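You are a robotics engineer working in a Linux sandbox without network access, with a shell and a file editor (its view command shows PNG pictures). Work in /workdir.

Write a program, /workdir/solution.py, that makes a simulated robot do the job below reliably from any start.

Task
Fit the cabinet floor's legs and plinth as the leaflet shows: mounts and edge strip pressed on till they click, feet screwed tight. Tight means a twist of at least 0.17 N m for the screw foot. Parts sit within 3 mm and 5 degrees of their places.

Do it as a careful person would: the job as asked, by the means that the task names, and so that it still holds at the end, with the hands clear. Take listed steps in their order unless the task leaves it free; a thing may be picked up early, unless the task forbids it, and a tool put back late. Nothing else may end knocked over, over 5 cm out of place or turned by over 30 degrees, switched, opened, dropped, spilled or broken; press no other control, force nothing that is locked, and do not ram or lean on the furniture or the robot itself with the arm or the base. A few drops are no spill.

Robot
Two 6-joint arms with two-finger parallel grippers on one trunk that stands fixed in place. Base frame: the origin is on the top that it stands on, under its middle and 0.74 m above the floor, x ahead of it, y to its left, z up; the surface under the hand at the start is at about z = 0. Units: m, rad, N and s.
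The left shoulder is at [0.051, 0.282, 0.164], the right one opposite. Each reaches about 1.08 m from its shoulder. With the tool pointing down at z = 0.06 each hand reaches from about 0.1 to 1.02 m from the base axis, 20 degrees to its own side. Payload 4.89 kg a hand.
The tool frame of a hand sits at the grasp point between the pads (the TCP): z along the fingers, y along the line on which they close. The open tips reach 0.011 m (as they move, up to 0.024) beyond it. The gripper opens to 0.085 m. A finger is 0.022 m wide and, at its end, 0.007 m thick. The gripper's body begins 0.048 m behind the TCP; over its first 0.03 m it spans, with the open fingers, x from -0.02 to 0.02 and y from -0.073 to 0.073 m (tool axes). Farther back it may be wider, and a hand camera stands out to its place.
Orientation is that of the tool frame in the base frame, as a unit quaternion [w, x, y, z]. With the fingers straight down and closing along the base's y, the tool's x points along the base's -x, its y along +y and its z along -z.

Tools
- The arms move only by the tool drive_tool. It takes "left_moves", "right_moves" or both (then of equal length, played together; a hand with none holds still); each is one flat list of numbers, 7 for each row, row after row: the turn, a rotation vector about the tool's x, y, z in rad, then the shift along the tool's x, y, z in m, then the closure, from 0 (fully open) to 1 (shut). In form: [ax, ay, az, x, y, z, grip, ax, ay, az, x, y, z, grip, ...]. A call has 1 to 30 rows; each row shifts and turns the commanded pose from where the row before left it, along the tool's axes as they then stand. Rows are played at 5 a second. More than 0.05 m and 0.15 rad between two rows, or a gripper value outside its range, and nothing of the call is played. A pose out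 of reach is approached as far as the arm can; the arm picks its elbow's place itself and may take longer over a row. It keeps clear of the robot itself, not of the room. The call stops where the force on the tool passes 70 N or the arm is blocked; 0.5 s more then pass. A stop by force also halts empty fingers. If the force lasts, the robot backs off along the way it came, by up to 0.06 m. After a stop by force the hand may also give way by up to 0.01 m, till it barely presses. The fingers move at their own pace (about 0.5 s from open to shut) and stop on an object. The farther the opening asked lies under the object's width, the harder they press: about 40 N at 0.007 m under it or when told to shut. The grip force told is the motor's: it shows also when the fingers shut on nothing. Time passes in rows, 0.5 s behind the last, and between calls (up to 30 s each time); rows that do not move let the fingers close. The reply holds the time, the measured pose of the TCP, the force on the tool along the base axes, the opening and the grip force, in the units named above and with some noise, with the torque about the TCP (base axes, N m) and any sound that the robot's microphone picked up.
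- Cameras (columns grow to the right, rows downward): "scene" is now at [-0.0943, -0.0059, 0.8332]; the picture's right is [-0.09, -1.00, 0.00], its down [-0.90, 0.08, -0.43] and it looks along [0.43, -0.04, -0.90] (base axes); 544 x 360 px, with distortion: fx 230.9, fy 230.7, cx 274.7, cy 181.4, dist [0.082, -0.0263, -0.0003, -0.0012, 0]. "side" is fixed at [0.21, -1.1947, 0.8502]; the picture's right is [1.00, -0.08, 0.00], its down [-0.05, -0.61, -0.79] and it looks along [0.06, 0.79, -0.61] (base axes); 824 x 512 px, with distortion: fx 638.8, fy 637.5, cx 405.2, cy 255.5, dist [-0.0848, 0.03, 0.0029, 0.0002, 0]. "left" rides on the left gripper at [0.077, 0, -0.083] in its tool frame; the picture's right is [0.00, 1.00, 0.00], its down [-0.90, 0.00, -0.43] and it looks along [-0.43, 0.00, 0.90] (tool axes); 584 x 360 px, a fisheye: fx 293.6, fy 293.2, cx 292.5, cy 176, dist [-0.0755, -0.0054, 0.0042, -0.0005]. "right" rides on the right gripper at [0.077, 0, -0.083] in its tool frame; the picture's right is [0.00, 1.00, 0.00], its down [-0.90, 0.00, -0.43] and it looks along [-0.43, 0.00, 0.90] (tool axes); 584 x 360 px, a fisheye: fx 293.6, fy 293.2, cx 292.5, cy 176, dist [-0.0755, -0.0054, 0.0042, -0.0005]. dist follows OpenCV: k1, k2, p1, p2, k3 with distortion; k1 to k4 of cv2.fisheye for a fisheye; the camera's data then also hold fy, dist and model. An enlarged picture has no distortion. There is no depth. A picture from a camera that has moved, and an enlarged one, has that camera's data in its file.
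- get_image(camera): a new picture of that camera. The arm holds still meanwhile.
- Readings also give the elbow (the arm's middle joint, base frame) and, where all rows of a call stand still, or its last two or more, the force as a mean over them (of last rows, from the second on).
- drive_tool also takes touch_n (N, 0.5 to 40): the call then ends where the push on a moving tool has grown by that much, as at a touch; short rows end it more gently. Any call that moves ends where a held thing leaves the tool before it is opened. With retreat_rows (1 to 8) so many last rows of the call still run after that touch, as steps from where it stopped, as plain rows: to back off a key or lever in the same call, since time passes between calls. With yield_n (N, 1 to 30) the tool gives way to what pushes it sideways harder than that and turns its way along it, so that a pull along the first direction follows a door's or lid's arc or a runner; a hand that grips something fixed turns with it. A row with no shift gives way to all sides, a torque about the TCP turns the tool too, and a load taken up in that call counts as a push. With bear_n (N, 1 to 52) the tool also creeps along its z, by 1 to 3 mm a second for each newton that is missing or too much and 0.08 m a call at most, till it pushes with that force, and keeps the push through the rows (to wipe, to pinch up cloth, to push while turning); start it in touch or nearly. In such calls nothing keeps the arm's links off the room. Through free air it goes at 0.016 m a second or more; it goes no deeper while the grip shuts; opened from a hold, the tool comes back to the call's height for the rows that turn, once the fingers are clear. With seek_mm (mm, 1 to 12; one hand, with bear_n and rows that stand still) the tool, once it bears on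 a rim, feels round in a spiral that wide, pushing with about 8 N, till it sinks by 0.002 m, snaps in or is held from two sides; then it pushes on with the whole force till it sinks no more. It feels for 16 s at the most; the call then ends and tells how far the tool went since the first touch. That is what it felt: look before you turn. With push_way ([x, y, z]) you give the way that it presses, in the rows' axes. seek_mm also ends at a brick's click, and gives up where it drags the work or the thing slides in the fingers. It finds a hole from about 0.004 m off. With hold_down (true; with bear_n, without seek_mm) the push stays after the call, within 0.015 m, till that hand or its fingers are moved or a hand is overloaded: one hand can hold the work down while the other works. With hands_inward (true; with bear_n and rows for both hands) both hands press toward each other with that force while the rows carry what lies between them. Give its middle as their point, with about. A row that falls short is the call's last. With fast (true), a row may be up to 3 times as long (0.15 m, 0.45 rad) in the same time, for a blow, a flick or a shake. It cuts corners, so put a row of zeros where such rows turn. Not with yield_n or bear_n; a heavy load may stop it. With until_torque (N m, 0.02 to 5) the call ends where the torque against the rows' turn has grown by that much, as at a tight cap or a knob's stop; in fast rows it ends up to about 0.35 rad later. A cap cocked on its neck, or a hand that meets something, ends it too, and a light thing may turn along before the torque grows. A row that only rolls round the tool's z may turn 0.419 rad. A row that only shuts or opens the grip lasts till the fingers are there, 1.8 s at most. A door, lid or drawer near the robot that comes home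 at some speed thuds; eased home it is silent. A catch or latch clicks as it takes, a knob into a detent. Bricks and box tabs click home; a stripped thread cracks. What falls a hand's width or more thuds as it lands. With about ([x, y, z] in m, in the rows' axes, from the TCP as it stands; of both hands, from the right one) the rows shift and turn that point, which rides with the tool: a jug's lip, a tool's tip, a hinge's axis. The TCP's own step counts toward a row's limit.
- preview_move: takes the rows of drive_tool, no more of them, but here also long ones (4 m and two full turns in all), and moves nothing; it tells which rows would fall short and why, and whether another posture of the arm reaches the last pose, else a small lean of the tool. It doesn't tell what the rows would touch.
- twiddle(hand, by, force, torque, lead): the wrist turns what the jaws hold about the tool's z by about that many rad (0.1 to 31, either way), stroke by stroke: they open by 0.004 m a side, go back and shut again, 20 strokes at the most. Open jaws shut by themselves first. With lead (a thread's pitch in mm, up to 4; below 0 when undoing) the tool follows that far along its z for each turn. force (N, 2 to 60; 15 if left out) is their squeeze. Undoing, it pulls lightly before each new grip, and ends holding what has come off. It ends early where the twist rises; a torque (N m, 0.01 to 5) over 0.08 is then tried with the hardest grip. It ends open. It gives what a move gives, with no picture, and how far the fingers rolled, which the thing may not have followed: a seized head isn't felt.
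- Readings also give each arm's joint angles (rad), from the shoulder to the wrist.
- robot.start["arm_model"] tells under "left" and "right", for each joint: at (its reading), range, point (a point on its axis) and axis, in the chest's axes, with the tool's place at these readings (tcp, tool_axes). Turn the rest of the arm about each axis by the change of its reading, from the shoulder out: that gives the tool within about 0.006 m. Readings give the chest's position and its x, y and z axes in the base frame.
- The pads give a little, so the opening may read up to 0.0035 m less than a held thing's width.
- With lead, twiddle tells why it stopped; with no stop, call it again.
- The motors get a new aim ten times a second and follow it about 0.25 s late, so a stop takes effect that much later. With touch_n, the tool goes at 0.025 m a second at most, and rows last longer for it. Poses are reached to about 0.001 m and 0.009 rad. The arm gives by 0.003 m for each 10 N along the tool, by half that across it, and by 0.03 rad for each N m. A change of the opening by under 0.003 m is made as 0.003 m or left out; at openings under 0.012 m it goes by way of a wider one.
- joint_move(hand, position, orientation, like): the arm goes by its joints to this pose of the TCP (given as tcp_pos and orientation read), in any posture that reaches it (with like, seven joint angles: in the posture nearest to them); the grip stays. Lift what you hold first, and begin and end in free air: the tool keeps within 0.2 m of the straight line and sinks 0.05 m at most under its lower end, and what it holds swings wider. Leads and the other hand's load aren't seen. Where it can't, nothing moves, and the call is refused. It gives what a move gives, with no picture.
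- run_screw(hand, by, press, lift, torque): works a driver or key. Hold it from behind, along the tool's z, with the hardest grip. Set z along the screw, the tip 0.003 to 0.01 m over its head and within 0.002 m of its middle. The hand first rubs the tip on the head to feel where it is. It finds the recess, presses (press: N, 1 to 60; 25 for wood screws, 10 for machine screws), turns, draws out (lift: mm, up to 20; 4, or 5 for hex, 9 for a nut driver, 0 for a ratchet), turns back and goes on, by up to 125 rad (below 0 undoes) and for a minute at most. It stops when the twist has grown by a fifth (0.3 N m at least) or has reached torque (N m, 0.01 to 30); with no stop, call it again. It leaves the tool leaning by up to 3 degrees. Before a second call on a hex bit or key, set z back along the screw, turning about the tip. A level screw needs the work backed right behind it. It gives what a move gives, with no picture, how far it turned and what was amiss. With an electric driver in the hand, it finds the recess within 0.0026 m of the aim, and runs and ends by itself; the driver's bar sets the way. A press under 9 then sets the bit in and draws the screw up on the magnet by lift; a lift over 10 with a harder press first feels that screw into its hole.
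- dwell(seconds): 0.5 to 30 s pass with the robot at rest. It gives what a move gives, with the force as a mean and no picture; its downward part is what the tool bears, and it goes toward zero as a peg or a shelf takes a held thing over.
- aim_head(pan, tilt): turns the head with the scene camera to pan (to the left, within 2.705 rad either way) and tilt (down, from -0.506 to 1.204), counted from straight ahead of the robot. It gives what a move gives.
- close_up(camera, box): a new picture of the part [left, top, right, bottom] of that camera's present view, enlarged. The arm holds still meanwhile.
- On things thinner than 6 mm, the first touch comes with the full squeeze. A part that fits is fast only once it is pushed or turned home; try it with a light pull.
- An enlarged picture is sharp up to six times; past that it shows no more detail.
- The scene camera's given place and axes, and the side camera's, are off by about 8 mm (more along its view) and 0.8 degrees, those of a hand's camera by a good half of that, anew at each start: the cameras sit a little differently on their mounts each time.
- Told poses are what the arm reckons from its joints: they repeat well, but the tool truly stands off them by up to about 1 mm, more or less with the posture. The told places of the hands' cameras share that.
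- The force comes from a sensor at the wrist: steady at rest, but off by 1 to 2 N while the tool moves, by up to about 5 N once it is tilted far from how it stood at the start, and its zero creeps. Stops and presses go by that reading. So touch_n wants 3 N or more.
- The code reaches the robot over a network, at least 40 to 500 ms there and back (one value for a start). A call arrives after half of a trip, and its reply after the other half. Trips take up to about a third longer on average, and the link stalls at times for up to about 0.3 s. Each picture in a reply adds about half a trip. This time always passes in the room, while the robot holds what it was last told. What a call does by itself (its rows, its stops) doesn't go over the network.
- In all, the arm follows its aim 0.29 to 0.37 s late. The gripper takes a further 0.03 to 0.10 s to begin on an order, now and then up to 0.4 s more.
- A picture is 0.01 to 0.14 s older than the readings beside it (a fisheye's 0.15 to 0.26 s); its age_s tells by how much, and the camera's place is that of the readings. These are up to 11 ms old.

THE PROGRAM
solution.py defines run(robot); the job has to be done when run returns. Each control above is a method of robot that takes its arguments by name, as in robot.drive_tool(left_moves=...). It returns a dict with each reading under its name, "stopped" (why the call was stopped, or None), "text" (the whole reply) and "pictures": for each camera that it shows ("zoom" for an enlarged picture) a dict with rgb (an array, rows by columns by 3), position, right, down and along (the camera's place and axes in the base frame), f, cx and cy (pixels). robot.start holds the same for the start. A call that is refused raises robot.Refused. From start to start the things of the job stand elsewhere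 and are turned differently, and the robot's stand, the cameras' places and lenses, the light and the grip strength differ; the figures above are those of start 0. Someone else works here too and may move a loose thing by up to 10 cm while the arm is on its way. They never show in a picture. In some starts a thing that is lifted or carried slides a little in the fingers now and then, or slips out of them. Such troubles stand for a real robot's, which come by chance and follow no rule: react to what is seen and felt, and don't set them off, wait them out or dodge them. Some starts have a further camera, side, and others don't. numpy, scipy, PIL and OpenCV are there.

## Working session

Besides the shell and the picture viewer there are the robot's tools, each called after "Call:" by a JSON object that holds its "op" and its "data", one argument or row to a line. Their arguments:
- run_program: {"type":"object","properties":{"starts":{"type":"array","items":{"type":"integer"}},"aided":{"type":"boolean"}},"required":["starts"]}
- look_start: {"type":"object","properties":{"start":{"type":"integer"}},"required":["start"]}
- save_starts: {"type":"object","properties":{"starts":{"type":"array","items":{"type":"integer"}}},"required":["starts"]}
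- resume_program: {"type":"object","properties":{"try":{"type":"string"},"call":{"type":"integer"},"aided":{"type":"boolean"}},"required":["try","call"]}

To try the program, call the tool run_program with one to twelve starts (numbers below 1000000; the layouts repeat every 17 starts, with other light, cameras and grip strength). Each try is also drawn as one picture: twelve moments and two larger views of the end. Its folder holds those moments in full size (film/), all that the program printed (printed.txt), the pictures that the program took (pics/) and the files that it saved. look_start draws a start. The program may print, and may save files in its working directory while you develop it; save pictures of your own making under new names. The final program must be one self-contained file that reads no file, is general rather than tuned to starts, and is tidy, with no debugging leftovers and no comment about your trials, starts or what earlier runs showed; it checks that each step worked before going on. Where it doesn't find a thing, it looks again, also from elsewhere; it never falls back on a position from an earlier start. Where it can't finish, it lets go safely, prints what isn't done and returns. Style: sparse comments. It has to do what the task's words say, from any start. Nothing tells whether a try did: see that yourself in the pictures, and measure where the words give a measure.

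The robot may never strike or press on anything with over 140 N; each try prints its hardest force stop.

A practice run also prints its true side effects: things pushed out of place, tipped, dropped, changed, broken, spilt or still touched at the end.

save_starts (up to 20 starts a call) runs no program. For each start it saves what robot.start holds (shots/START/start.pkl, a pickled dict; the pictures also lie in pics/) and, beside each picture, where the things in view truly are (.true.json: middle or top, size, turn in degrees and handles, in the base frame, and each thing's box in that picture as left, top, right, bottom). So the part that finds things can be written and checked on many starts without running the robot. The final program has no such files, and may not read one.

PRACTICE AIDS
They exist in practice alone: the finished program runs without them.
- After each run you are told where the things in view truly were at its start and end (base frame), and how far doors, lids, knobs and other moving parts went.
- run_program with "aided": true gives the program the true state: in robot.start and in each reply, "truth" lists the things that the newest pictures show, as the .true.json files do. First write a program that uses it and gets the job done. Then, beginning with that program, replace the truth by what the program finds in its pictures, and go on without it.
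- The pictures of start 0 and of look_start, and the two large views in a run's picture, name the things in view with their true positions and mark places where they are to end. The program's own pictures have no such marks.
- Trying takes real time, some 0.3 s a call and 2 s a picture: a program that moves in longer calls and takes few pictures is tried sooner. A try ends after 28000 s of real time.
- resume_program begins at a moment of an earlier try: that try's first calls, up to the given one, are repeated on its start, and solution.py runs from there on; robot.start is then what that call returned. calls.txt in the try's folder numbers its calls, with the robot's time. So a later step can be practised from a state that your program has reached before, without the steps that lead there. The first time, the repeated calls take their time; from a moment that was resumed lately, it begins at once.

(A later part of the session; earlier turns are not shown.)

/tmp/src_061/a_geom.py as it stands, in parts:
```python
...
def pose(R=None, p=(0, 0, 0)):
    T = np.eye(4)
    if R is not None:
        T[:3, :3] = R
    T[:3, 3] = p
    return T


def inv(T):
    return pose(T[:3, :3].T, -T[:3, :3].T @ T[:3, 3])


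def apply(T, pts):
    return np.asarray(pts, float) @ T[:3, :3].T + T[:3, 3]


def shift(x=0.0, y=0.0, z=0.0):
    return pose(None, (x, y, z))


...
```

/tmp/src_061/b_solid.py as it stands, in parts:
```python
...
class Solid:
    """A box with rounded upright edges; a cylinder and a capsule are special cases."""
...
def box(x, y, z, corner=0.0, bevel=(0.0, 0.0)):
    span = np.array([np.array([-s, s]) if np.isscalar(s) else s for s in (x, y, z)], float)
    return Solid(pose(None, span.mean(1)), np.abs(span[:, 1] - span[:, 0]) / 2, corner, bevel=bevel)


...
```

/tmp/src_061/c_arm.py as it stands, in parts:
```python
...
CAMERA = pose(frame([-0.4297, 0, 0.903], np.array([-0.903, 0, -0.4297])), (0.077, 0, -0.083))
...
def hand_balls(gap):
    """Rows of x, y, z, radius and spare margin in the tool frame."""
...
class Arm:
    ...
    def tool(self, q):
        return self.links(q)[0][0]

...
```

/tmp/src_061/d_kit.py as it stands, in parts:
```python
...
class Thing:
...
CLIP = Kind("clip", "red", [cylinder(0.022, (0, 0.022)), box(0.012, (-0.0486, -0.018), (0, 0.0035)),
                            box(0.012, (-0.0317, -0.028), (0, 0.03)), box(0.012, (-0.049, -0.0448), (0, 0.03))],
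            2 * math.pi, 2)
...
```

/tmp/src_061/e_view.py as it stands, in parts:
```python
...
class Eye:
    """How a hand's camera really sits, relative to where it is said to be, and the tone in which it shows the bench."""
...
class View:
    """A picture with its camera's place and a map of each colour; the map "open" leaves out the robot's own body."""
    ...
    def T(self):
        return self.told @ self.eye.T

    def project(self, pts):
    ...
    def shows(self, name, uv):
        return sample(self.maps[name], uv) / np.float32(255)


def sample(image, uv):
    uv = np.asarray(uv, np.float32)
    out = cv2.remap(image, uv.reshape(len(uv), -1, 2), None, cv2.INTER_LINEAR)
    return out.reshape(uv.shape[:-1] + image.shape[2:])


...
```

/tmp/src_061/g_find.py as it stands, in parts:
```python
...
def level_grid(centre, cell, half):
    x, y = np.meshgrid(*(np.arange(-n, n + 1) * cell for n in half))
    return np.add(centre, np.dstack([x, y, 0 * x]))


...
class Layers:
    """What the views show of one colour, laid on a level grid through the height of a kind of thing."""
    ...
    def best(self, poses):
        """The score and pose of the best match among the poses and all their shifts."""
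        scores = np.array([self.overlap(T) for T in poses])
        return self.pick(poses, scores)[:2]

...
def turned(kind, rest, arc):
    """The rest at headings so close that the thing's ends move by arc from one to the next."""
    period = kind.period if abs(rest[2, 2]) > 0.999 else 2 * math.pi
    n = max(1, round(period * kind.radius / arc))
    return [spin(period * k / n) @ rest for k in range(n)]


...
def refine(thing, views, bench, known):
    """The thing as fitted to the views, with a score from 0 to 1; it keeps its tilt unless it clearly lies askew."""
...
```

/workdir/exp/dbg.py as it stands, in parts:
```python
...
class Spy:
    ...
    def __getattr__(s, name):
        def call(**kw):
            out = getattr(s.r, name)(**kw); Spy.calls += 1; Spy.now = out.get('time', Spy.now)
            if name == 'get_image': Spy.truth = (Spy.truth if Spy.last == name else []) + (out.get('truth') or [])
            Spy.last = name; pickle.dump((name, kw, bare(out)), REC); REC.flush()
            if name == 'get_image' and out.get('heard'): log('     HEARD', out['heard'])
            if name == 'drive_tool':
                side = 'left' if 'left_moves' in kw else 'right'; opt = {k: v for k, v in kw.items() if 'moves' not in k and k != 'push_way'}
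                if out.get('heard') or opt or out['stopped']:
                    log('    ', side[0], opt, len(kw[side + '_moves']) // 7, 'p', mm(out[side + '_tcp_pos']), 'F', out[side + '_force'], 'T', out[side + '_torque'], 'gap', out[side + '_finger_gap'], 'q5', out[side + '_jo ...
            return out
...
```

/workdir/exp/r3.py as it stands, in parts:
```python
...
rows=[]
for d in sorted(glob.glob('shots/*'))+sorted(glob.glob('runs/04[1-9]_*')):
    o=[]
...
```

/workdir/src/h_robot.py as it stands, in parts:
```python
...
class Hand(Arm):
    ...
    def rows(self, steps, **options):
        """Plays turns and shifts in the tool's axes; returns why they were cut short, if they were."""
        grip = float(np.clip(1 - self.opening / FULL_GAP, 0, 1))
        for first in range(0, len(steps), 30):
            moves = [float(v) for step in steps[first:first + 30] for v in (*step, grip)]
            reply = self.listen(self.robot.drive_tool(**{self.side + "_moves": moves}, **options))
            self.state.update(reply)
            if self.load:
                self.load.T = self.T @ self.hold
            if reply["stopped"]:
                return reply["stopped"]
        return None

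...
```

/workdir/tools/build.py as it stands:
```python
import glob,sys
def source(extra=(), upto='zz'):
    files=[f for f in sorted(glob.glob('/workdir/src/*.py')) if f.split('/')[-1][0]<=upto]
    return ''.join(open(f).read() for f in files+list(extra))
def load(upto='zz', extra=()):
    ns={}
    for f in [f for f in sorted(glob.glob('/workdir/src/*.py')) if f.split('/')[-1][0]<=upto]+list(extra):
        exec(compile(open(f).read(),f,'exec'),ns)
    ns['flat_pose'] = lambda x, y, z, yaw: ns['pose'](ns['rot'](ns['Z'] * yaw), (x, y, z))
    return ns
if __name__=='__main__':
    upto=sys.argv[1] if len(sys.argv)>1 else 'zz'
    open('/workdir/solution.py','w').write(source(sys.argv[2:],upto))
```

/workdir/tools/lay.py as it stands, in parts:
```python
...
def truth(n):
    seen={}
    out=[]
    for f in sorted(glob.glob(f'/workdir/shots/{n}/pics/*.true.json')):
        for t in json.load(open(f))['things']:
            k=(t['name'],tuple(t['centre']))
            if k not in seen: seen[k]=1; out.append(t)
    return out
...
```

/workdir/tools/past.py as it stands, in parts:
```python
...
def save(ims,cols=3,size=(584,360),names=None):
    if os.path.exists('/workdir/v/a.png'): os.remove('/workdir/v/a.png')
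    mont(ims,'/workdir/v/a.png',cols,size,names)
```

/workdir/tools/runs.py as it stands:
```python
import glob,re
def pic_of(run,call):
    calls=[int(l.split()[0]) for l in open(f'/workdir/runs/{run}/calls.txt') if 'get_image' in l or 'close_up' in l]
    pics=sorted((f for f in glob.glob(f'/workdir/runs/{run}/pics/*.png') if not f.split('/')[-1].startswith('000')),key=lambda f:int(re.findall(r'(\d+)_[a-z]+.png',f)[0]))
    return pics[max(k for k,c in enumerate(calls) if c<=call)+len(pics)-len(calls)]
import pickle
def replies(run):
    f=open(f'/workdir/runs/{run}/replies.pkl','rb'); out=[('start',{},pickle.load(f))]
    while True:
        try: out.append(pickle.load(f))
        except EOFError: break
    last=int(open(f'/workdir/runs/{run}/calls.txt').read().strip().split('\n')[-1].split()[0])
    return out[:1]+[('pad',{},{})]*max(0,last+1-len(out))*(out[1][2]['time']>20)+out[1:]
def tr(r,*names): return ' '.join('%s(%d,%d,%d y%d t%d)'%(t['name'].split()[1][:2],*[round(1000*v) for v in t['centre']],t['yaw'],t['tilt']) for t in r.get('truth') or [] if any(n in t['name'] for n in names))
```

```bash
cd /workdir && cat > exp/w4.py <<'EOF'
import sys; sys.path[:0]=['/workdir/tools']
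from past import *
run='061_start152'; calls=[int(a) for a in sys.argv[1:]]
save([cv2.imread(pic_of(run,c))[:,:,::-1].copy() for c in calls],3,(584,360),[str(c) for c in calls])
EOF
python exp/w4.py 215 222 224 226 228 230 236 240 241 243 244 254
```

```text
(no output)
```

View /workdir/v/a.png

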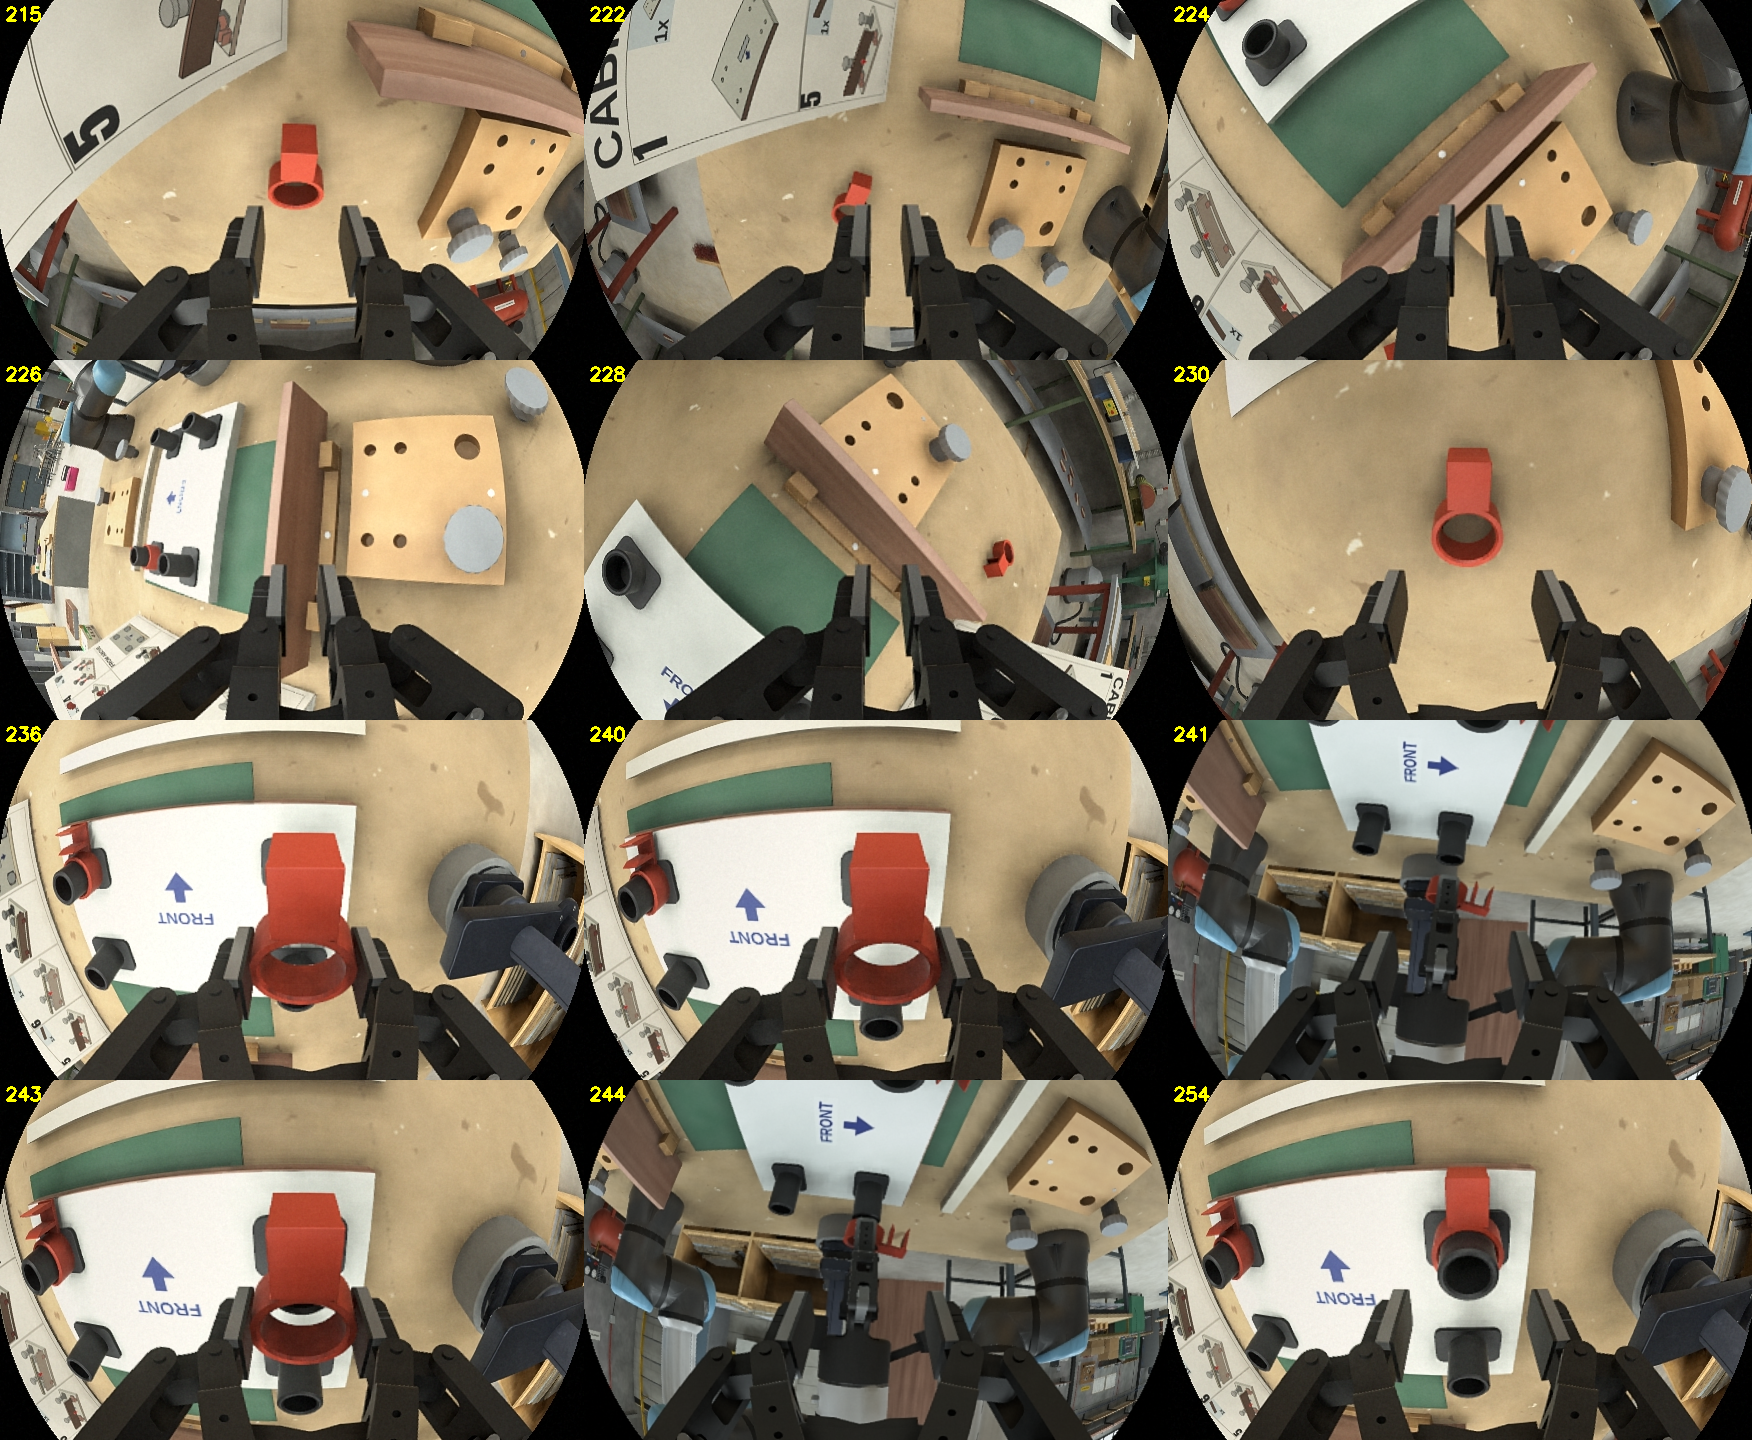

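```bash
cd /workdir && cat src/f_fit.py | sed -n 1,110p; sed -n 18,62p src/i_survey.py; python - <<'EOF'
import sys; sys.path[:0]=['/workdir/tools']
from lay import truth
for n in range(17):
    t=truth(n); t=t.values() if isinstance(t,dict) else t
    print(n,[u.get('tilt') for u in t if 'clip' in u['name']],end='; ')
EOF
```

```text
# ---------------------------------------------------------------- fitting a shape to the edges in pictures

def outline(thing, view, others):
    """The visible points of a thing's outline, with the outward way of each in the picture."""
    camera, e = view.T[:3, 3], thing.kind.edges
    facing = np.einsum("ijk,ik->ij", e[:, 1:3], apply(inv(thing.T), camera) - e[:, 0]) > 0
    e = e[facing[:, 0] != facing[:, 1]] @ thing.T[:3, :3].T
    pts = e[:, 0] + thing.T[:3, 3]
    if len(pts):
        uv = view.project(pts)
        keep = np.unique(np.floor(uv / 3) @ (1, 4096), return_index=True)[1]
        keep = keep[view.shows("open", uv[keep]) > 0.99]
        e, pts = e[keep], pts[keep]
    out = unit(np.cross(camera - pts, e[:, 4]))
    out *= np.sign((out * e[:, 3]).sum(1))[:, None]
    keep = ~hidden(pts, camera, others)
    if len(thing.kind.solids) > 1:
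        keep &= ~hidden(pts + 0.0012 * out, camera, thing.solids(), np.arange(-0.06, 0.06, 0.003))
    pts, along, out = pts[keep], unit(e[keep, 4]), out[keep]
    uv = view.project(pts)
    normal = unit((view.project(pts + 1e-4 * along) - uv)[:, ::-1] * (1, -1))
    return pts, normal * np.sign(((view.project(pts + 1e-4 * out) - uv) * normal).sum(1))[:, None]


def find_edges(view, pts, normal, colour, reach):
    """Offset, in pixels along each normal, of the best step out of the colour; NaN where there is none."""
    reach = np.clip(reach * view.focal[0] / np.linalg.norm(pts - view.T[:3, 3], axis=1, keepdims=True), 2.5, 30)
    s = np.arange(-int(reach.max()) - 4, int(reach.max()) + 5)
    uv = view.project(pts)[:, None] + normal[:, None] * s[:, None]
    step = np.linalg.norm(np.gradient(sample(view.rgb, uv) / np.float32(256), axis=1), axis=2)
    inside, clear = view.shows(colour, uv), view.shows("open", uv)
    before, after = (np.roll(inside, 2 * k, 1) + np.roll(inside, 3 * k, 1) for k in (1, -1))
    peak = (step >= np.roll(step, 1, 1)) & (step > np.roll(step, -1, 1)) & (np.abs(s) <= reach) & (clear > 0.99)
    score = peak * np.sqrt(step) * before / 2 * (1 - 0.35 * after) * np.exp(-0.7 * (s / reach) ** 2)
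    i, j = np.arange(len(pts)), np.clip(score.argmax(1), 1, len(s) - 2)
    a, b, c = step[i, j - 1], step[i, j], step[i, j + 1]
    offset = s[j] + (a - c) / np.minimum(2 * (a - 2 * b + c), -1e-6)
    return np.where((score[i, j] > 0.5) & (b > 2.5), offset, np.nan), reach[:, 0]


def fit(things, views, others, spread, reach=0.008, axes=np.eye(3), eyes=()):
    """Moves the things as one body onto their edges. spread is the doubt beforehand: three turns and three
    shifts in the given axes. Any eyes are calibrated as well. Returns, for each view, the points that were
    looked for and those that were found."""
    first = 6 + 6 * len(eyes)
    doubt = np.r_[spread, ([0.01] * 3 + [0.005] * 3) * len(eyes), ([0.0004] * 3 + [0.4]) * len(views)]
    x, counts = np.zeros(len(doubt)), np.zeros((len(views), 2))
    for stage, span in enumerate(reach * np.array([1, 0.7, 0.4, 0.2, 0.1, 0.1])):
        rows, misses, scales, weights, owner = [], [], [], [], []
        pivot = things[0].centre()
        counts[:] = 0
        for k, view in enumerate(views):
            for thing in things:
                pts, normal = outline(thing, view, others + [s for t in things if t is not thing for s in t.solids()])
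                if len(pts) < 3:
                    continue
                slope = np.column_stack([((view.project(pts + 1e-5 * d) - view.project(pts)) * normal).sum(1) * 1e5
                                         for d in np.eye(3)])
                miss, pixels = find_edges(view, pts, normal, thing.kind.sides, span)
                J = np.zeros((len(pts), len(x)))
                J[:, :6] = np.hstack([np.cross(pts - pivot, slope) @ axes, slope @ axes])
                if view.eye in eyes:
                    R, at = view.T[:3, :3], 6 + 6 * eyes.index(view.eye)
                    J[:, at:at + 6] = -np.hstack([np.cross(pts - view.T[:3, 3], slope) @ R, slope @ R])
                J[:, first + 4 * k:][:, :4] = np.column_stack([slope, np.full(len(pts), thing is things[0])])
                ok = ~np.isnan(miss)
                counts[k, 0] += len(pts)
                rows.append(J[ok])
                misses.append((miss - J[:, first:] @ x[first:])[ok])
                scales.append(np.maximum(0.25 * pixels[ok], 0.6))
                weights.append(np.full(ok.sum(), 4 * min(1, 40 / len(pts))))
                owner.append(np.full(ok.sum(), k))
        if not rows:
            break
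        J, miss, scale, weight, owner = map(np.concatenate, (rows, misses, scales, weights, owner))
        step = np.zeros(len(x))
        for _ in range(5):
            w = weight * (0.6 / scale) ** 2 / (1 + ((miss - J @ step) / scale) ** 2)
            step = np.linalg.solve(J.T @ (J * w[:, None]) + np.diag(doubt ** -2), J.T @ (w * miss) - x / doubt ** 2)
        x += step
        counts[:, 1] = np.bincount(owner, np.abs(miss - J @ step) < 1.2, len(views))
        change = shift(*pivot) @ pose(rot(axes @ step[:3]), axes @ step[3:6]) @ shift(*-pivot)
        for thing in things:
            thing.T = change @ thing.T
        for eye, d in zip(eyes, step[6:first].reshape(-1, 6)):
            eye.T = eye.T @ pose(rot(d[:3]), d[3:])
    return counts


def support(counts):
    return counts[:, 1].sum() / (counts[:, 0].sum() + 5)


def ranked(trials):
    return sorted(trials, key=lambda trial: -trial[0])


def find_ends(things, views, others):
    """Moves long things along their length onto their ends and tells how far; a far shift has to show clearly."""
    before, spread, trials = things[0].T, np.array([1e-4, 1e-4, 1e-4, 0.005, 1e-4, 1e-4]), []
    for far in 0.018 * np.arange(-6, 7):
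        body = [Thing(t.kind, moved(t.T, far * before[:3, 0])) for t in things]
        sought, found = fit(body, views, others, spread, 0.012, before[:3, :3]).sum(0)
        if not far or found > 0.65 * sought and apart(before, body[0].T)[0] > 0.011:
            trials.append((2 * found - sought - 15 * bool(far), body))
    for thing, seen in zip(things, ranked(trials)[0][1]):
        thing.T = seen.T
    return apart(before, things[0].T)[0]
                self.travel(hand, q)
                self.note(hand.picture())
            except NoWay:
                pass

    def missing(self, kind):
        return kind.count - len(self.of(kind))

    def gather(self, kind, least=SURE, fallen=False):
        """Adds the things of a kind that the recent views show; returns the doubtful ones."""
        count = self.missing(kind)
        found = find(kind, self.views, self.top, self.things, count, fallen) if count else []
        for thing in found:
            thing.doubted = fallen and kind in LONG
        self.things += [t for t in found[:count] if t.score > least]
        return [t for t in found if t.score <= least]

    def blind_spot(self, near, tried):
        """The place on the bench that the recent views show worst, by preference near a given one."""
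        grid = level_grid((0.36, 0, 0.02), 0.04, (10, 20)).reshape(-1, 3)
        solids = self.blockers() + self.fixtures + POST + [s for hand in self.hands for s in hand.base()]
        grid = grid[(self.top.distance(grid) < -0.02) & (gaps(solids, grid) > -0.003)]
        seen = np.zeros(len(grid))
        for view in self.views:
            far = np.linalg.norm(grid - view.T[:3, 3], axis=1)
            clear = view.shows("open", view.project(grid)) * ~hidden(grid + 0.01 * Z, view.T[:3, 3], solids)
            seen += clear * above((view.T[2, 3] - 0.02) / far, 0.6, 0.1) * np.minimum(0.4 / far, 1) ** 2
        want = np.maximum(1.2 - seen, 0.02) * np.exp(-np.linalg.norm(grid - near, axis=1) / 0.25)
        close = np.exp(-np.linalg.norm(grid[:, None] - np.vstack([grid, *tried]), axis=2) ** 2 / 0.08 ** 2)
        return grid[(close[:, :len(grid)] @ want / (1 + 5 * close[:, len(grid):].sum(1))).argmax()]

    def search(self, kind, near=(0.3, 0, 0), looks=12):
        """Looks about until all things of a kind are known."""
        tried = []
        for _ in range(looks):
            doubtful = self.gather(kind, SURE, True)
            if not self.missing(kind):
                return True
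            places = [t.centre() for t in doubtful if t.score > 0.45
                      and sum(np.linalg.norm(t.centre() - p) < 0.04 for p in tried) < 2]
            tried.append(places[0] if places else self.blind_spot(near, tried))
            close = [v for v in self.views if np.linalg.norm(v.T[:3, 3] - tried[-1]) < 0.35]
            self.look(tried[-1], (0.2 if places else 0.3) + kind.radius, unlike=close)
        self.gather(kind, SURE - 0.1, True)
        return not self.missing(kind)
0 [0, 0]; 1 [0, 0]; 2 [0, 0]; 3 [0, 0]; 4 [0, 0]; 5 [0, 0]; 6 [0, 0]; 7 [0, 0]; 8 [0, 0]; 9 [0, 0]; 10 [0, 0]; 11 [0, 0]; 12 [0, 0]; 13 [0, 0]; 14 [0, 0]; 15 [0, 0]; 16 [0, 0]; 
```

```bash
cd /workdir && cat > exp/w5.py <<'EOF'
import sys,json; sys.path[:0]=['/workdir/tools']
from past import *
run='061_start152'; P=np.array([0.493,0.343,0.015]); ims=[];names=[]
for l in open(f'runs/{run}/calls.txt'):
    c=int(l.split()[0])
    if 'get_image' not in l or c>232: continue
    f=pic_of(run,c); j=json.load(open(f[:-3]+'json')); R=np.array([j['right'],j['down'],j['along']]); v=R@(P-j['position'])
    if v[2]<0.05: continue
    uv=cv2.fisheye.projectPoints(v[None,None],np.zeros(3),np.zeros(3),np.array([[j['f'],0,j['cx']],[0,j['fy'],j['cy']],[0,0,1]]),np.array(j['dist']))[0][0,0]
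    if not(10<uv[0]<574 and 10<uv[1]<350): continue
    r=int(0.075*293/np.linalg.norm(v)); im=cv2.getRectSubPix(cv2.imread(f)[:,:,::-1].copy(),(2*r,2*r),tuple(map(float,uv)))
    ims.append(im); names.append(str(c))
save(ims[:32],8,(160,160),names[:32]); print(names)
EOF
python exp/w5.py
```

```text
['4', '7', '9', '12', '17', '19', '23', '25', '27', '29', '33', '39', '41', '57', '60', '74', '84', '87', '100', '114', '147', '152', '154', '179', '185', '187', '189', '191', '204', '207', '215', '222', '224', '226', '228', '230']
```

View /workdir/v/a.png

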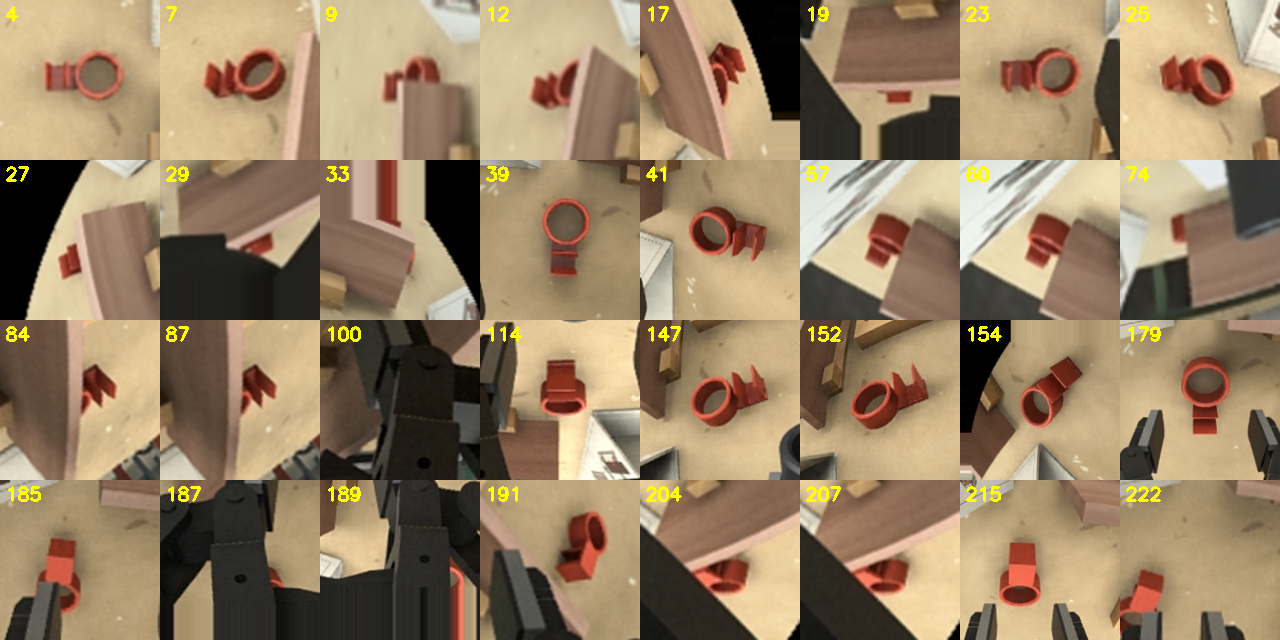

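```bash
cd /workdir && grep -lE "next_move .* clip .*detour" runs/*/log.txt; grep -E "(inspect|review clip).*tilt [0-9.]+/(1[0-9][0-9]|[89][0-9])" runs/0[4-6]*/log.txt | grep -E "review clip" | cut -c1-200 | head -20; echo; grep -cE "search clip" runs/0[4-6]*/log.txt | grep -v ":0" | tr '\n' ' '; echo; for f in $(grep -lE "search clip" runs/0[45]*/log.txt); do grep -A12 -E "search clip" $f | grep -E "inspect|next_move.*clip" | head -2 | sed "s|^|${f:5:13} |" | cut -c1-150; done
```

```text
runs/028_start10/log.txt
runs/028_start9/log.txt
runs/031_start15/log.txt
runs/031_start9/log.txt
runs/036_start15/log.txt
runs/036_start9/log.txt
runs/037_start43/log.txt
runs/041_start49/log.txt
runs/045_start66/log.txt
runs/047_start0/log.txt
runs/047_start1/log.txt
runs/047_start3/log.txt
runs/047_start5/log.txt
runs/048_start4/log.txt
runs/049_start77/log.txt
runs/049_start83/log.txt
runs/050_start88/log.txt
runs/050_start90/log.txt
runs/050_start94/log.txt
runs/050_start95/log.txt
runs/051_start100/log.txt
runs/056_start111/log.txt
runs/056_start117/log.txt
runs/057_start128/log.txt
runs/058_start134/log.txt
runs/058_start145/log.txt
runs/046_start74/log.txt:  728 #331 review clip True err (-1.0,-0.1,1.6) yaw -0.8 tilt 173.9/171 z [ 0.1  0.  -1. ] 
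runs/046_start74/log.txt:  734 #334 review clip True err (-1.6,-0.8,-0.4) yaw 0.3 tilt 170.6/171 z [ 0.2  0.  -1. ] 
runs/046_start74/log.txt:  740 #337 review clip True err (-1.7,-0.8,-0.7) yaw 0.3 tilt 170.3/171 z [ 0.2  0.  -1. ] 
runs/046_start74/log.txt:  746 #340 review clip True err (-1.6,-0.6,-0.7) yaw 0.3 tilt 170.3/171 z [ 0.2  0.  -1. ] 
runs/046_start74/log.txt:  751 #343 review clip True err (-1.3,-0.4,0.1) yaw 0.3 tilt 170.4/171 z [ 0.2  0.  -1. ] 
runs/046_start74/log.txt:  757 #346 review clip True err (-1.4,-0.6,-0.2) yaw 0.4 tilt 170.3/171 z [ 0.2  0.  -1. ] 
runs/046_start74/log.txt:  763 #349 review clip True err (-1.3,-0.6,-0.1) yaw 0.4 tilt 170.8/171 z [ 0.2  0.  -1. ] 
runs/046_start74/log.txt:  768 #352 review clip True err (-1.3,-0.8,-0.3) yaw 0.4 tilt 170.6/171 z [ 0.2  0.  -1. ] 
runs/046_start74/log.txt:  774 #355 review clip True err (-1.6,-0.6,-0.4) yaw 0.4 tilt 170.0/171 z [ 0.2  0.  -1. ] 
runs/047_start0/log.txt:  168 #65 review clip True err (-0.4,0.7,1.2) yaw 0.6 tilt 168.4/171 z [ 0.  -0.2 -1. ] 
runs/047_start1/log.txt:  162 #65 review clip True err (0.1,-0.8,1.2) yaw -0.6 tilt 169.4/171 z [ 0.1  0.1 -1. ] 
runs/047_start3/log.txt:  158 #65 review clip True err (-0.2,0.7,1.1) yaw 0.3 tilt 168.9/171 z [ 0.  -0.2 -1. ] 
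runs/047_start5/log.txt:  190 #67 review clip True err (0.4,-0.6,1.2) yaw 0.3 tilt 168.2/171 z [ 0.   0.2 -1. ] 

runs/041_start44/log.txt:1 runs/041_start52/log.txt:1 runs/041_start55/log.txt:1 runs/045_start66/log.txt:1 runs/046_start69/log.txt:1 runs/046_start74/log.txt:1 runs/046_start75/log.txt:1 runs/049_start79/log.txt:1 runs/049_start83/log.txt:1 runs/049_start85/log.txt:1 runs/050_start88/log.txt:2 runs/050_start90/log.txt:1 runs/050_start94/log.txt:1 runs/050_start95/log.txt:1 runs/051_start101/log.txt:1 runs/056_start103/log.txt:1 runs/057_start123/log.txt:1 runs/058_start126/log.txt:1 runs/058_start145/log.txt:1 
041_start44/l   406 #204 next_move right clip (546.9,190.1,14.6) cost 1.7 w44 lean 0,0 FINAL to (380.6,-48.6,26.0) 
041_start44/l   414 #207 inspect err (0.9,-0.2,-0.6) yaw -0.4 tilt 0.8/0 
041_start52/l   436 #212 next_move right clip (593.1,-523.4,13.9) cost 1.9 w44 lean 15,15 FINAL to (114.8,-197.0,25.7) 
041_start52/l   440 #214 inspect err (1.1,0.6,-1.9) yaw -0.3 tilt 0.8/0 
041_start55/l   633 #351 next_move right clip (448.2,-455.9,14.8) cost 1.7 w44 lean 0,0 FINAL to (181.5,-36.0,28.0) 
041_start55/l   640 #353 inspect err (0.0,0.1,0.2) yaw -0.1 tilt 0.5/0 
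049_start79/l   460 #186 next_move right clip (510.6,-173.0,14.6) cost 1.7 w44 lean 0,0 FINAL to (408.2,-22.0,26.5) 
049_start79/l   468 #188 inspect err (0.4,0.9,-0.4) yaw -0.1 tilt 0.4/0 
049_start83/l   417 #202 next_move left clip (431.9,-223.1,14.7) cost 1.6 w44 lean 0,0 FINAL to (438.4,89.4,26.6) 
049_start83/l   420 #204 inspect err (-0.3,-0.1,-1.2) yaw -0.3 tilt 0.1/0 
049_start85/l   440 #210 next_move right clip (444.7,-409.5,15.1) cost 1.7 w44 lean 0,0 FINAL to (162.7,-86.9,26.7) 
049_start85/l   443 #212 inspect err (0.1,0.0,0.1) yaw -0.4 tilt 0.4/0 
050_start88/l   408 #215 next_move right clip (444.7,-540.7,12.2) cost 8.0 w44 lean 38,59 detour to (512.4,-492.9,50.5) 
050_start88/l   416 #217 inspect err (0.3,0.3,-4.0) yaw 0.3 tilt 171.5/0 
050_start90/l   523 #227 next_move left clip (530.9,369.0,19.0) cost 6.4 w22 lean 59,20 detour to (587.1,347.6,50.5) 
050_start90/l   530 #229 inspect err (0.2,0.2,0.7) yaw -0.4 tilt 90.1/90 
050_start94/l   670 #270 next_move right clip (506.0,-132.6,14.2) cost 1.8 w44 lean 0,0 FINAL to (199.4,-114.4,26.6) 
050_start94/l   677 #272 inspect err (2.2,0.5,-1.5) yaw -0.4 tilt 0.5/0 
050_start95/l   604 #252 next_move right clip (411.5,-481.3,15.3) cost 3.5 w71 lean 0,0 detour to (548.3,-633.2,0.0) 
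050_start95/l   610 #254 inspect err (-0.4,-0.8,-1.0) yaw -0.4 tilt 0.6/0 
051_start101/   511 #202 next_move right clip (632.5,-240.1,14.4) cost 1.7 w44 lean 0,0 FINAL to (390.2,-41.7,27.3) 
051_start101/   519 #204 inspect err (0.4,0.0,-0.3) yaw -0.7 tilt 0.1/0 
056_start103/   594 #251 next_move right clip (569.7,-496.9,14.8) cost 1.6 w44 lean 0,0 FINAL to (114.4,-198.0,27.3) 
056_start103/   599 #253 inspect err (0.5,0.1,-0.6) yaw -0.3 tilt 0.0/0 
057_start123/   446 #225 next_move right clip (618.3,-473.7,14.0) cost 1.9 w44 lean 1,0 FINAL to (182.4,-37.0,27.0) 
057_start123/   454 #227 inspect err (1.0,0.4,-1.7) yaw -0.3 tilt 1.0/0 
058_start126/   475 #230 next_move right clip (505.5,193.2,14.7) cost 1.8 w44 lean 0,0 FINAL to (404.6,-41.3,26.3) 
058_start126/   487 #233 inspect err (-1.2,-0.1,-0.8) yaw -0.3 tilt 0.3/0 
058_start145/   493 #229 next_move left clip (508.0,366.4,14.9) cost 1.7 w44 lean 0,0 FINAL to (230.7,93.0,26.3) 
058_start145/   498 #231 inspect err (-0.0,-0.3,0.3) yaw 0.3 tilt 0.6/0 
```

```bash
cd /workdir && cat src/e_view.py; cat exp/inj.py | head -40; grep -E "clip" runs/047_start0/log.txt | head -20 | cut -c1-170
```

```text
# ---------------------------------------------------------------- pictures

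def above(value, level, soft):
    return np.clip(0.5 + (value - level) / (2 * soft), 0, 1)


# Each rule takes brightness, redness and yellowness as log ratios, with the bare bench at zero.
COLOURS = {
    "bench": lambda l, a, b: above(-np.abs(a), -0.08, 0.02) * above(-np.abs(b), -0.1, 0.02),
    "dark": lambda l, a, b: above(-1.22 * np.exp(l) - a - b, -0.58, 0.08) * above(a - b, -0.12, 0.05),
    "grey": lambda l, a, b: above(-b - 0.05 * l, 0.1, 0.035) * above(a - b, -0.08, 0.04) * above(l, -1.2, 0.2),
    "pale": lambda l, a, b: np.maximum(COLOURS["grey"](l, a, b), 0.45 * above(-np.abs(a + 0.06), -0.08, 0.02)
                                       * above(-np.abs(b + 0.07), -0.08, 0.02) * above(l, -0.6, 0.1)),
    "white": lambda l, a, b: above(l, -0.12, 0.12) * above(-a - b, 0.15, 0.06),
    "red": lambda l, a, b: above(a, 0.22, 0.07) * above(a - b, 0.14, 0.04),
    "brown": lambda l, a, b: above(a - b, 0.07, 0.03) * above(a, -0.02, 0.03) * above(-a, -0.28 + 0.08 * l, 0.06),
    "wood": lambda l, a, b: above(l, -0.15, 0.15) * above(b, -0.2, 0.05),
    "blue": lambda l, a, b: above(-b, 0.42, 0.08),
    "light": lambda l, a, b: above(l, -1, 2),
    "warmth": lambda l, a, b: above(a + b + 0.2 * l, -0.3, 0.5),
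}


class Eye:
    """How a hand's camera really sits, relative to where it is said to be, and the tone in which it shows the bench."""

    def __init__(self):
        self.T, self.tone, self.casts = np.eye(4), np.array([5.24, 0.13, 0.23]), []

    def adapt(self, shades):
        """Tells which pixels are bare bench, the warmest large area in the first pictures, and takes their tone."""
        lit = shades[(shades[..., 0] > 4.4) & (shades[..., 0] + shades[..., 1] < 5.54)]
        if len(self.casts) < 7 and len(lit):
            warmth = lit[:, 1] + lit[:, 2]
            self.casts.append(np.median(lit[np.abs(warmth - np.quantile(warmth, 0.75, method="lower")) < 0.05], 0))
        cast = np.median(self.casts or [self.tone], 0)
        bench = (np.abs(shades - (5.1, cast[1], cast[2] + 0.03)) < (0.7, 0.09, 0.14)).all(2)
        if bench.mean() > 0.04:
            self.tone = np.median(shades[bench], 0)
        return bench


class View:
    """A picture with its camera's place and a map of each colour; the map "open" leaves out the robot's own body."""

    def __init__(self, picture, told, eye, robot):
        self.told, self.eye, self.robot = told, eye, robot
        self.focal = np.array([picture["f"], picture.get("fy", picture["f"])])
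        self.centre = np.array([picture["cx"], picture["cy"]])
        self.bend = picture["dist"] if picture.get("model") == "fisheye" else None
        rgb = cv2.GaussianBlur(np.asarray(picture["rgb"], np.float32), (0, 0), 0.7)
        r, g, b = cv2.split(np.log(rgb + 4))
        shades = np.dstack([g, r - g, g - b])
        bench = eye.adapt(shades[2::4, 2::4])
        light, red, yellow = cv2.split(shades - np.float32(eye.tone))
        glare = (rgb[..., 0] > 246) & (yellow > -0.1) & (red < 0)
        red[glare], bench = 0, bench | glare[2::4, 2::4]
        spread = lambda m: cv2.GaussianBlur(np.float32(m), (0, 0), self.focal[0] / 28)
        light -= cv2.resize(spread(light[2::4, 2::4] * bench) / (spread(bench) + 0.02), g.shape[::-1])
        self.rgb = np.uint16(256 * rgb)
        self.maps = {name: np.uint8(255 * rule(light, red, yellow) + 0.5) for name, rule in COLOURS.items()}
        self.maps["unclipped"] = np.uint8(255 * (rgb[..., 1] < 250))
        self.mask()

    @property
    def T(self):
        return self.told @ self.eye.T

    def project(self, pts):
        T = self.T
        c = (pts - T[:3, 3]) @ T[:3, :3]
        if self.bend is None:
            return c[..., :2] / np.maximum(c[..., 2:], 1e-3) * self.focal + self.centre
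        r = np.hypot(c[..., 0], c[..., 1]) + 1e-12
        t = np.minimum(np.arctan2(r, c[..., 2]), 1.6)
        return c[..., :2] * (t * np.polyval([*self.bend[::-1], 1], t * t) / r)[..., None] * self.focal + self.centre

    def mask(self):
        mask = self.maps["open"] = np.zeros(self.rgb.shape[:2], np.uint8)
        cv2.circle(mask, np.int32(self.centre), 2000 if self.bend is None else int(0.95 * self.focal[0]), 255, -1)
        mask[:2] = mask[-2:] = mask[:, :2] = mask[:, -2:] = 0
        for s in self.robot:
            beads = apply(s.T, np.outer(np.linspace(-1, 1, 1 + math.ceil(4 * s.half[2] / s.grow)), s.half))
            way = beads - self.T[:3, 3]
            far = np.linalg.norm(way, axis=1)
            for uv, d, ahead in zip(self.project(beads), far, way @ self.T[:3, 2]):
                if ahead > 0.2 * d and d > 1.2 * s.grow:
                    cv2.circle(mask, np.int32(uv.round()), int(self.focal[0] * math.asin(s.grow / d) + 4), 0, -1)

    def shows(self, name, uv):
        return sample(self.maps[name], uv) / np.float32(255)


def sample(image, uv):
    uv = np.asarray(uv, np.float32)
    out = cv2.remap(image, uv.reshape(len(uv), -1, 2), None, cv2.INTER_LINEAR)
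    return out.reshape(uv.shape[:-1] + image.shape[2:])


RAY = 0.003 + 0.3 * np.linspace(0, 1, 36) ** 2.2


def hidden(pts, camera, solids, steps=RAY):
    """Whether a solid lies on the line of sight to each point."""
    if not len(pts) or not solids:
        return np.zeros(len(pts), bool)
    way = camera - pts
    steps = np.minimum(steps, np.linalg.norm(way, axis=1, keepdims=True))
    return (gaps(solids, pts[:, None] + unit(way)[:, None] * steps[..., None], most=1e-4) < 0).any(1)

_cap = Job.cap; _first = [True]
def cap(s, hand, slot):
    if not _first[0]: return _cap(s, hand, slot)
    _first[0] = False
    hand.move(moved(hand.T, 0.006 * s.panel.T[:3, 0]))
    s.lower(hand, slot, slot.entry - 0.004); s.sink(hand, slot, 0.0025, yield_n=2)
    s.bear_on_strip(hand, [32])
    hand.hold = inv(hand.T) @ moved(hand.T @ hand.hold, -s.up * s.height(hand, slot))
    return True
Job.cap = cap
Job.free_strip = lambda s: s.track_plinth(s.hands)
   90 #37 XCASE clip (4, 1)
  168 #65 review clip True err (-0.4,0.7,1.2) yaw 0.6 tilt 168.4/171 z [ 0.  -0.2 -1. ] 
  168 #65 next_move left clip (380.6,494.7,14.2) cost 6.8 w44 lean 62,40 detour to (380.0,465.0,49.0) 
  198 #78 next_move left clip (379.5,483.4,37.1) cost 3.1 w44 lean 65,30 FINAL to (163.0,-85.5,25.0) 
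```

```bash
cd /workdir && cat > exp/k1.py <<'EOF'
"""collect close views of loose clips with their true tilt"""
import sys,json,re; sys.path[:0]=['/workdir/tools']
from past import *
import random
random.seed(0); out=[]
def add(run,c,P,tilt,gap=0.058):
    f=pic_of(run,c); j=json.load(open(f[:-3]+'json')); R=np.array([j['right'],j['down'],j['along']]); v=R@(P-j['position']); d=np.linalg.norm(v)
    if d>0.33 or v[2]<0.8*d or (j['position'][2]-P[2])/d<0.55 or v[1]>0.3*v[2]: return None
    return (run,c,f,P,tilt,gap,d)
for rd in sorted(glob.glob('runs/04[1-9]_*')+glob.glob('runs/05[0-8]_*')):
    run=rd[5:]
    if not os.path.exists(rd+'/replies.pkl'): continue
    try: R=replies(run)
    except Exception: continue
    got=[]
    for c,(n,kw,o) in enumerate(R):
        if n=='drive_tool': last=o
        if n!='get_image': continue
        for t in o.get('truth') or []:
            if 'clip' in t['name'] and t['centre'][2]<0.021 and (t['tilt']<5 or t['tilt']>160):
                e=add(run,c,np.array(t['centre']),t['tilt'],last[kw['camera']+'_finger_gap'])
                if e: got.append(e)
    up=[e for e in got if e[4]<5]; out+=[e for e in got if e[4]>5]+random.sample(up,min(len(up),3))
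for c,P in [(c,(0.493,0.35,0.015)) for c in (185,191,215)]+[(c,(0.52,0.39,0.015)) for c in (222,228,230)]:
    e=add('061_start152',c,np.array(P),171)
    if e: out.append(e)
pickle.dump(out,open('exp/clips.pkl','wb')); print(len(out),sum(e[4]>5 for e in out),sorted(set(e[0] for e in out if e[4]>5)))
EOF
OMP_NUM_THREADS=1 python exp/k1.py
cat > exp/k2.py <<'EOF'
import sys,json; sys.path[:0]=['/workdir/tools']
from past import *
data=pickle.load(open('exp/clips.pkl','rb')); eyes={}; bench=box(2,2,1); res=[]
def view_of(run,f,gap):
    side=f.split('_')[-1][:-4]
    def mk(f,eye,solids=None):
        j=json.load(open(f[:-3]+'json')); j['rgb']=cv2.imread(f)[:,:,::-1]; T=pose(np.array([j['right'],j['down'],j['along']]).T,j['position']); tool=T@inv(CAMERA)
        return View(j,T,eye,[Solid(tool@shift(*b[:3]),(0,0,0),grow=b[3]) for b in hand_balls(gap) if b[0]<0.04] if solids else [])
    if (run,side) not in eyes:
        eyes[run,side]=Eye()
        for g in sorted(glob.glob(f'runs/{run}/pics/0*_{side}.png'))[1:5]: mk(g,eyes[run,side])
    return mk(f,eyes[run,side],True)
if __name__=='__main__':
  for run,c,f,P,tilt,gap,d in data[int(sys.argv[1])::2]:
    v=view_of(run,f,gap); L=Layers(CLIP,[v],bench,[],P,0.03)
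    if not L.layers: continue
    ts=[refine(Thing(CLIP,L.best(turned(CLIP,rest,0.012))[1]),[v],bench,[]) for rest in CLIP.rests[:2]]
    res.append((run,c,f,gap,tilt,d,[(t.T,t.score) for t in ts]))
  pickle.dump(res,open(f'exp/clips{sys.argv[1]}.pkl','wb'))
EOF
(OMP_NUM_THREADS=1 python exp/k2.py 0 & OMP_NUM_THREADS=1 python exp/k2.py 1; wait); ls -la exp/clips*.pkl
```

```text
324 34 ['046_start74', '047_start0', '047_start1', '047_start3', '047_start5', '061_start152']
-rw-r--r-- 1 agent agent 46719 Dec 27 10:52 exp/clips.pkl
-rw-r--r-- 1 agent agent 74477 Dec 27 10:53 exp/clips0.pkl
-rw-r--r-- 1 agent agent 74484 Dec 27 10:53 exp/clips1.pkl
```

```bash
cd /workdir && cat > exp/k3.py <<'EOF'
import sys; sys.path[:0]=['/workdir/exp']
from k2 import *
res=pickle.load(open('exp/clips0.pkl','rb'))+pickle.load(open('exp/clips1.pkl','rb'))
def profile(T,v):
    pts=apply(T,level_grid((0,-0.036,0.027*(T[2,2]>0)),0.0015,(4,6))); uv=v.project(pts)
    ok=v.shows('open',uv).min()>0.99 and v.shows('red',uv).mean()>0.8
    red=np.log(sample(v.rgb,uv)[...,0]/256+4).mean(1)
    return (np.ptp(4*v.shows('light',uv).mean(1)),np.ptp(red)) if ok else (np.nan,np.nan)
rows=[]
for run,c,f,gap,tilt,d,ts in res:
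    v=view_of(run,f,gap); rows.append((tilt>5,d,ts[0][1],ts[1][1],*profile(ts[0][0],v),*profile(ts[1][0],v),c))
A=np.array(rows,float); pickle.dump((A,[r[0] for r in res]),open('exp/clipsA.pkl','wb'))
np.set_printoptions(precision=2,suppress=True,linewidth=170)
q=lambda x:np.nanpercentile(x,[0,2,10,50,90,98,100])
for fl in 0,1:
    B=A[A[:,0]==fl]; print('flipped' if fl else 'upright',len(B),'nan',np.isnan(B[:,4]).sum(),np.isnan(B[:,6]).sum())
    for n,x in ('up-flip score',B[:,2]-B[:,3]),('up score',B[:,2]),('flip score',B[:,3]),('light|up',B[:,4]),('red|up',B[:,5]),('light|flip',B[:,6]),('red|flip',B[:,7]): print('  %-14s'%n,q(x))
print(A[[r[0]=='061_start152' for r in res]])
EOF
OMP_NUM_THREADS=1 python exp/k3.py; grep -n "^SURE" src/*.py
```

```text
upright 290 nan 58 33
  up-flip score  [-0.26 -0.04  0.01  0.07  0.16  0.2   0.25]
  up score       [0.36 0.58 0.68 0.76 0.82 0.85 0.89]
  flip score     [0.37 0.5  0.58 0.69 0.75 0.8  0.86]
  light|up       [0.25 0.51 0.66 0.94 1.21 1.38 1.65]
  red|up         [0.19 0.26 0.39 0.59 0.74 0.9  1.09]
  light|flip     [0.26 0.48 0.63 0.95 1.32 1.59 1.72]
  red|flip       [0.2  0.26 0.41 0.61 0.85 1.04 1.2 ]
flipped 34 nan 11 1
  up-flip score  [-0.19 -0.19 -0.18 -0.1  -0.02 -0.01  0.  ]
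  up score       [0.35 0.44 0.49 0.63 0.75 0.79 0.87]
  flip score     [0.4  0.47 0.66 0.75 0.8  0.87 0.93]
  light|up       [0.01 0.01 0.02 0.06 0.31 0.46 0.56]
  red|up         [0.   0.   0.01 0.06 0.21 0.33 0.42]
  light|flip     [0.   0.01 0.02 0.03 0.16 0.17 0.17]
  red|flip       [0.   0.   0.01 0.02 0.16 0.17 0.17]
[[  1.     0.21   0.87   0.93   0.56   0.42   0.02   0.01 215.  ]
 [  1.     0.17   0.74   0.83   0.03   0.04   0.02   0.02 230.  ]]
src/i_survey.py:6:SURE = 0.72
```

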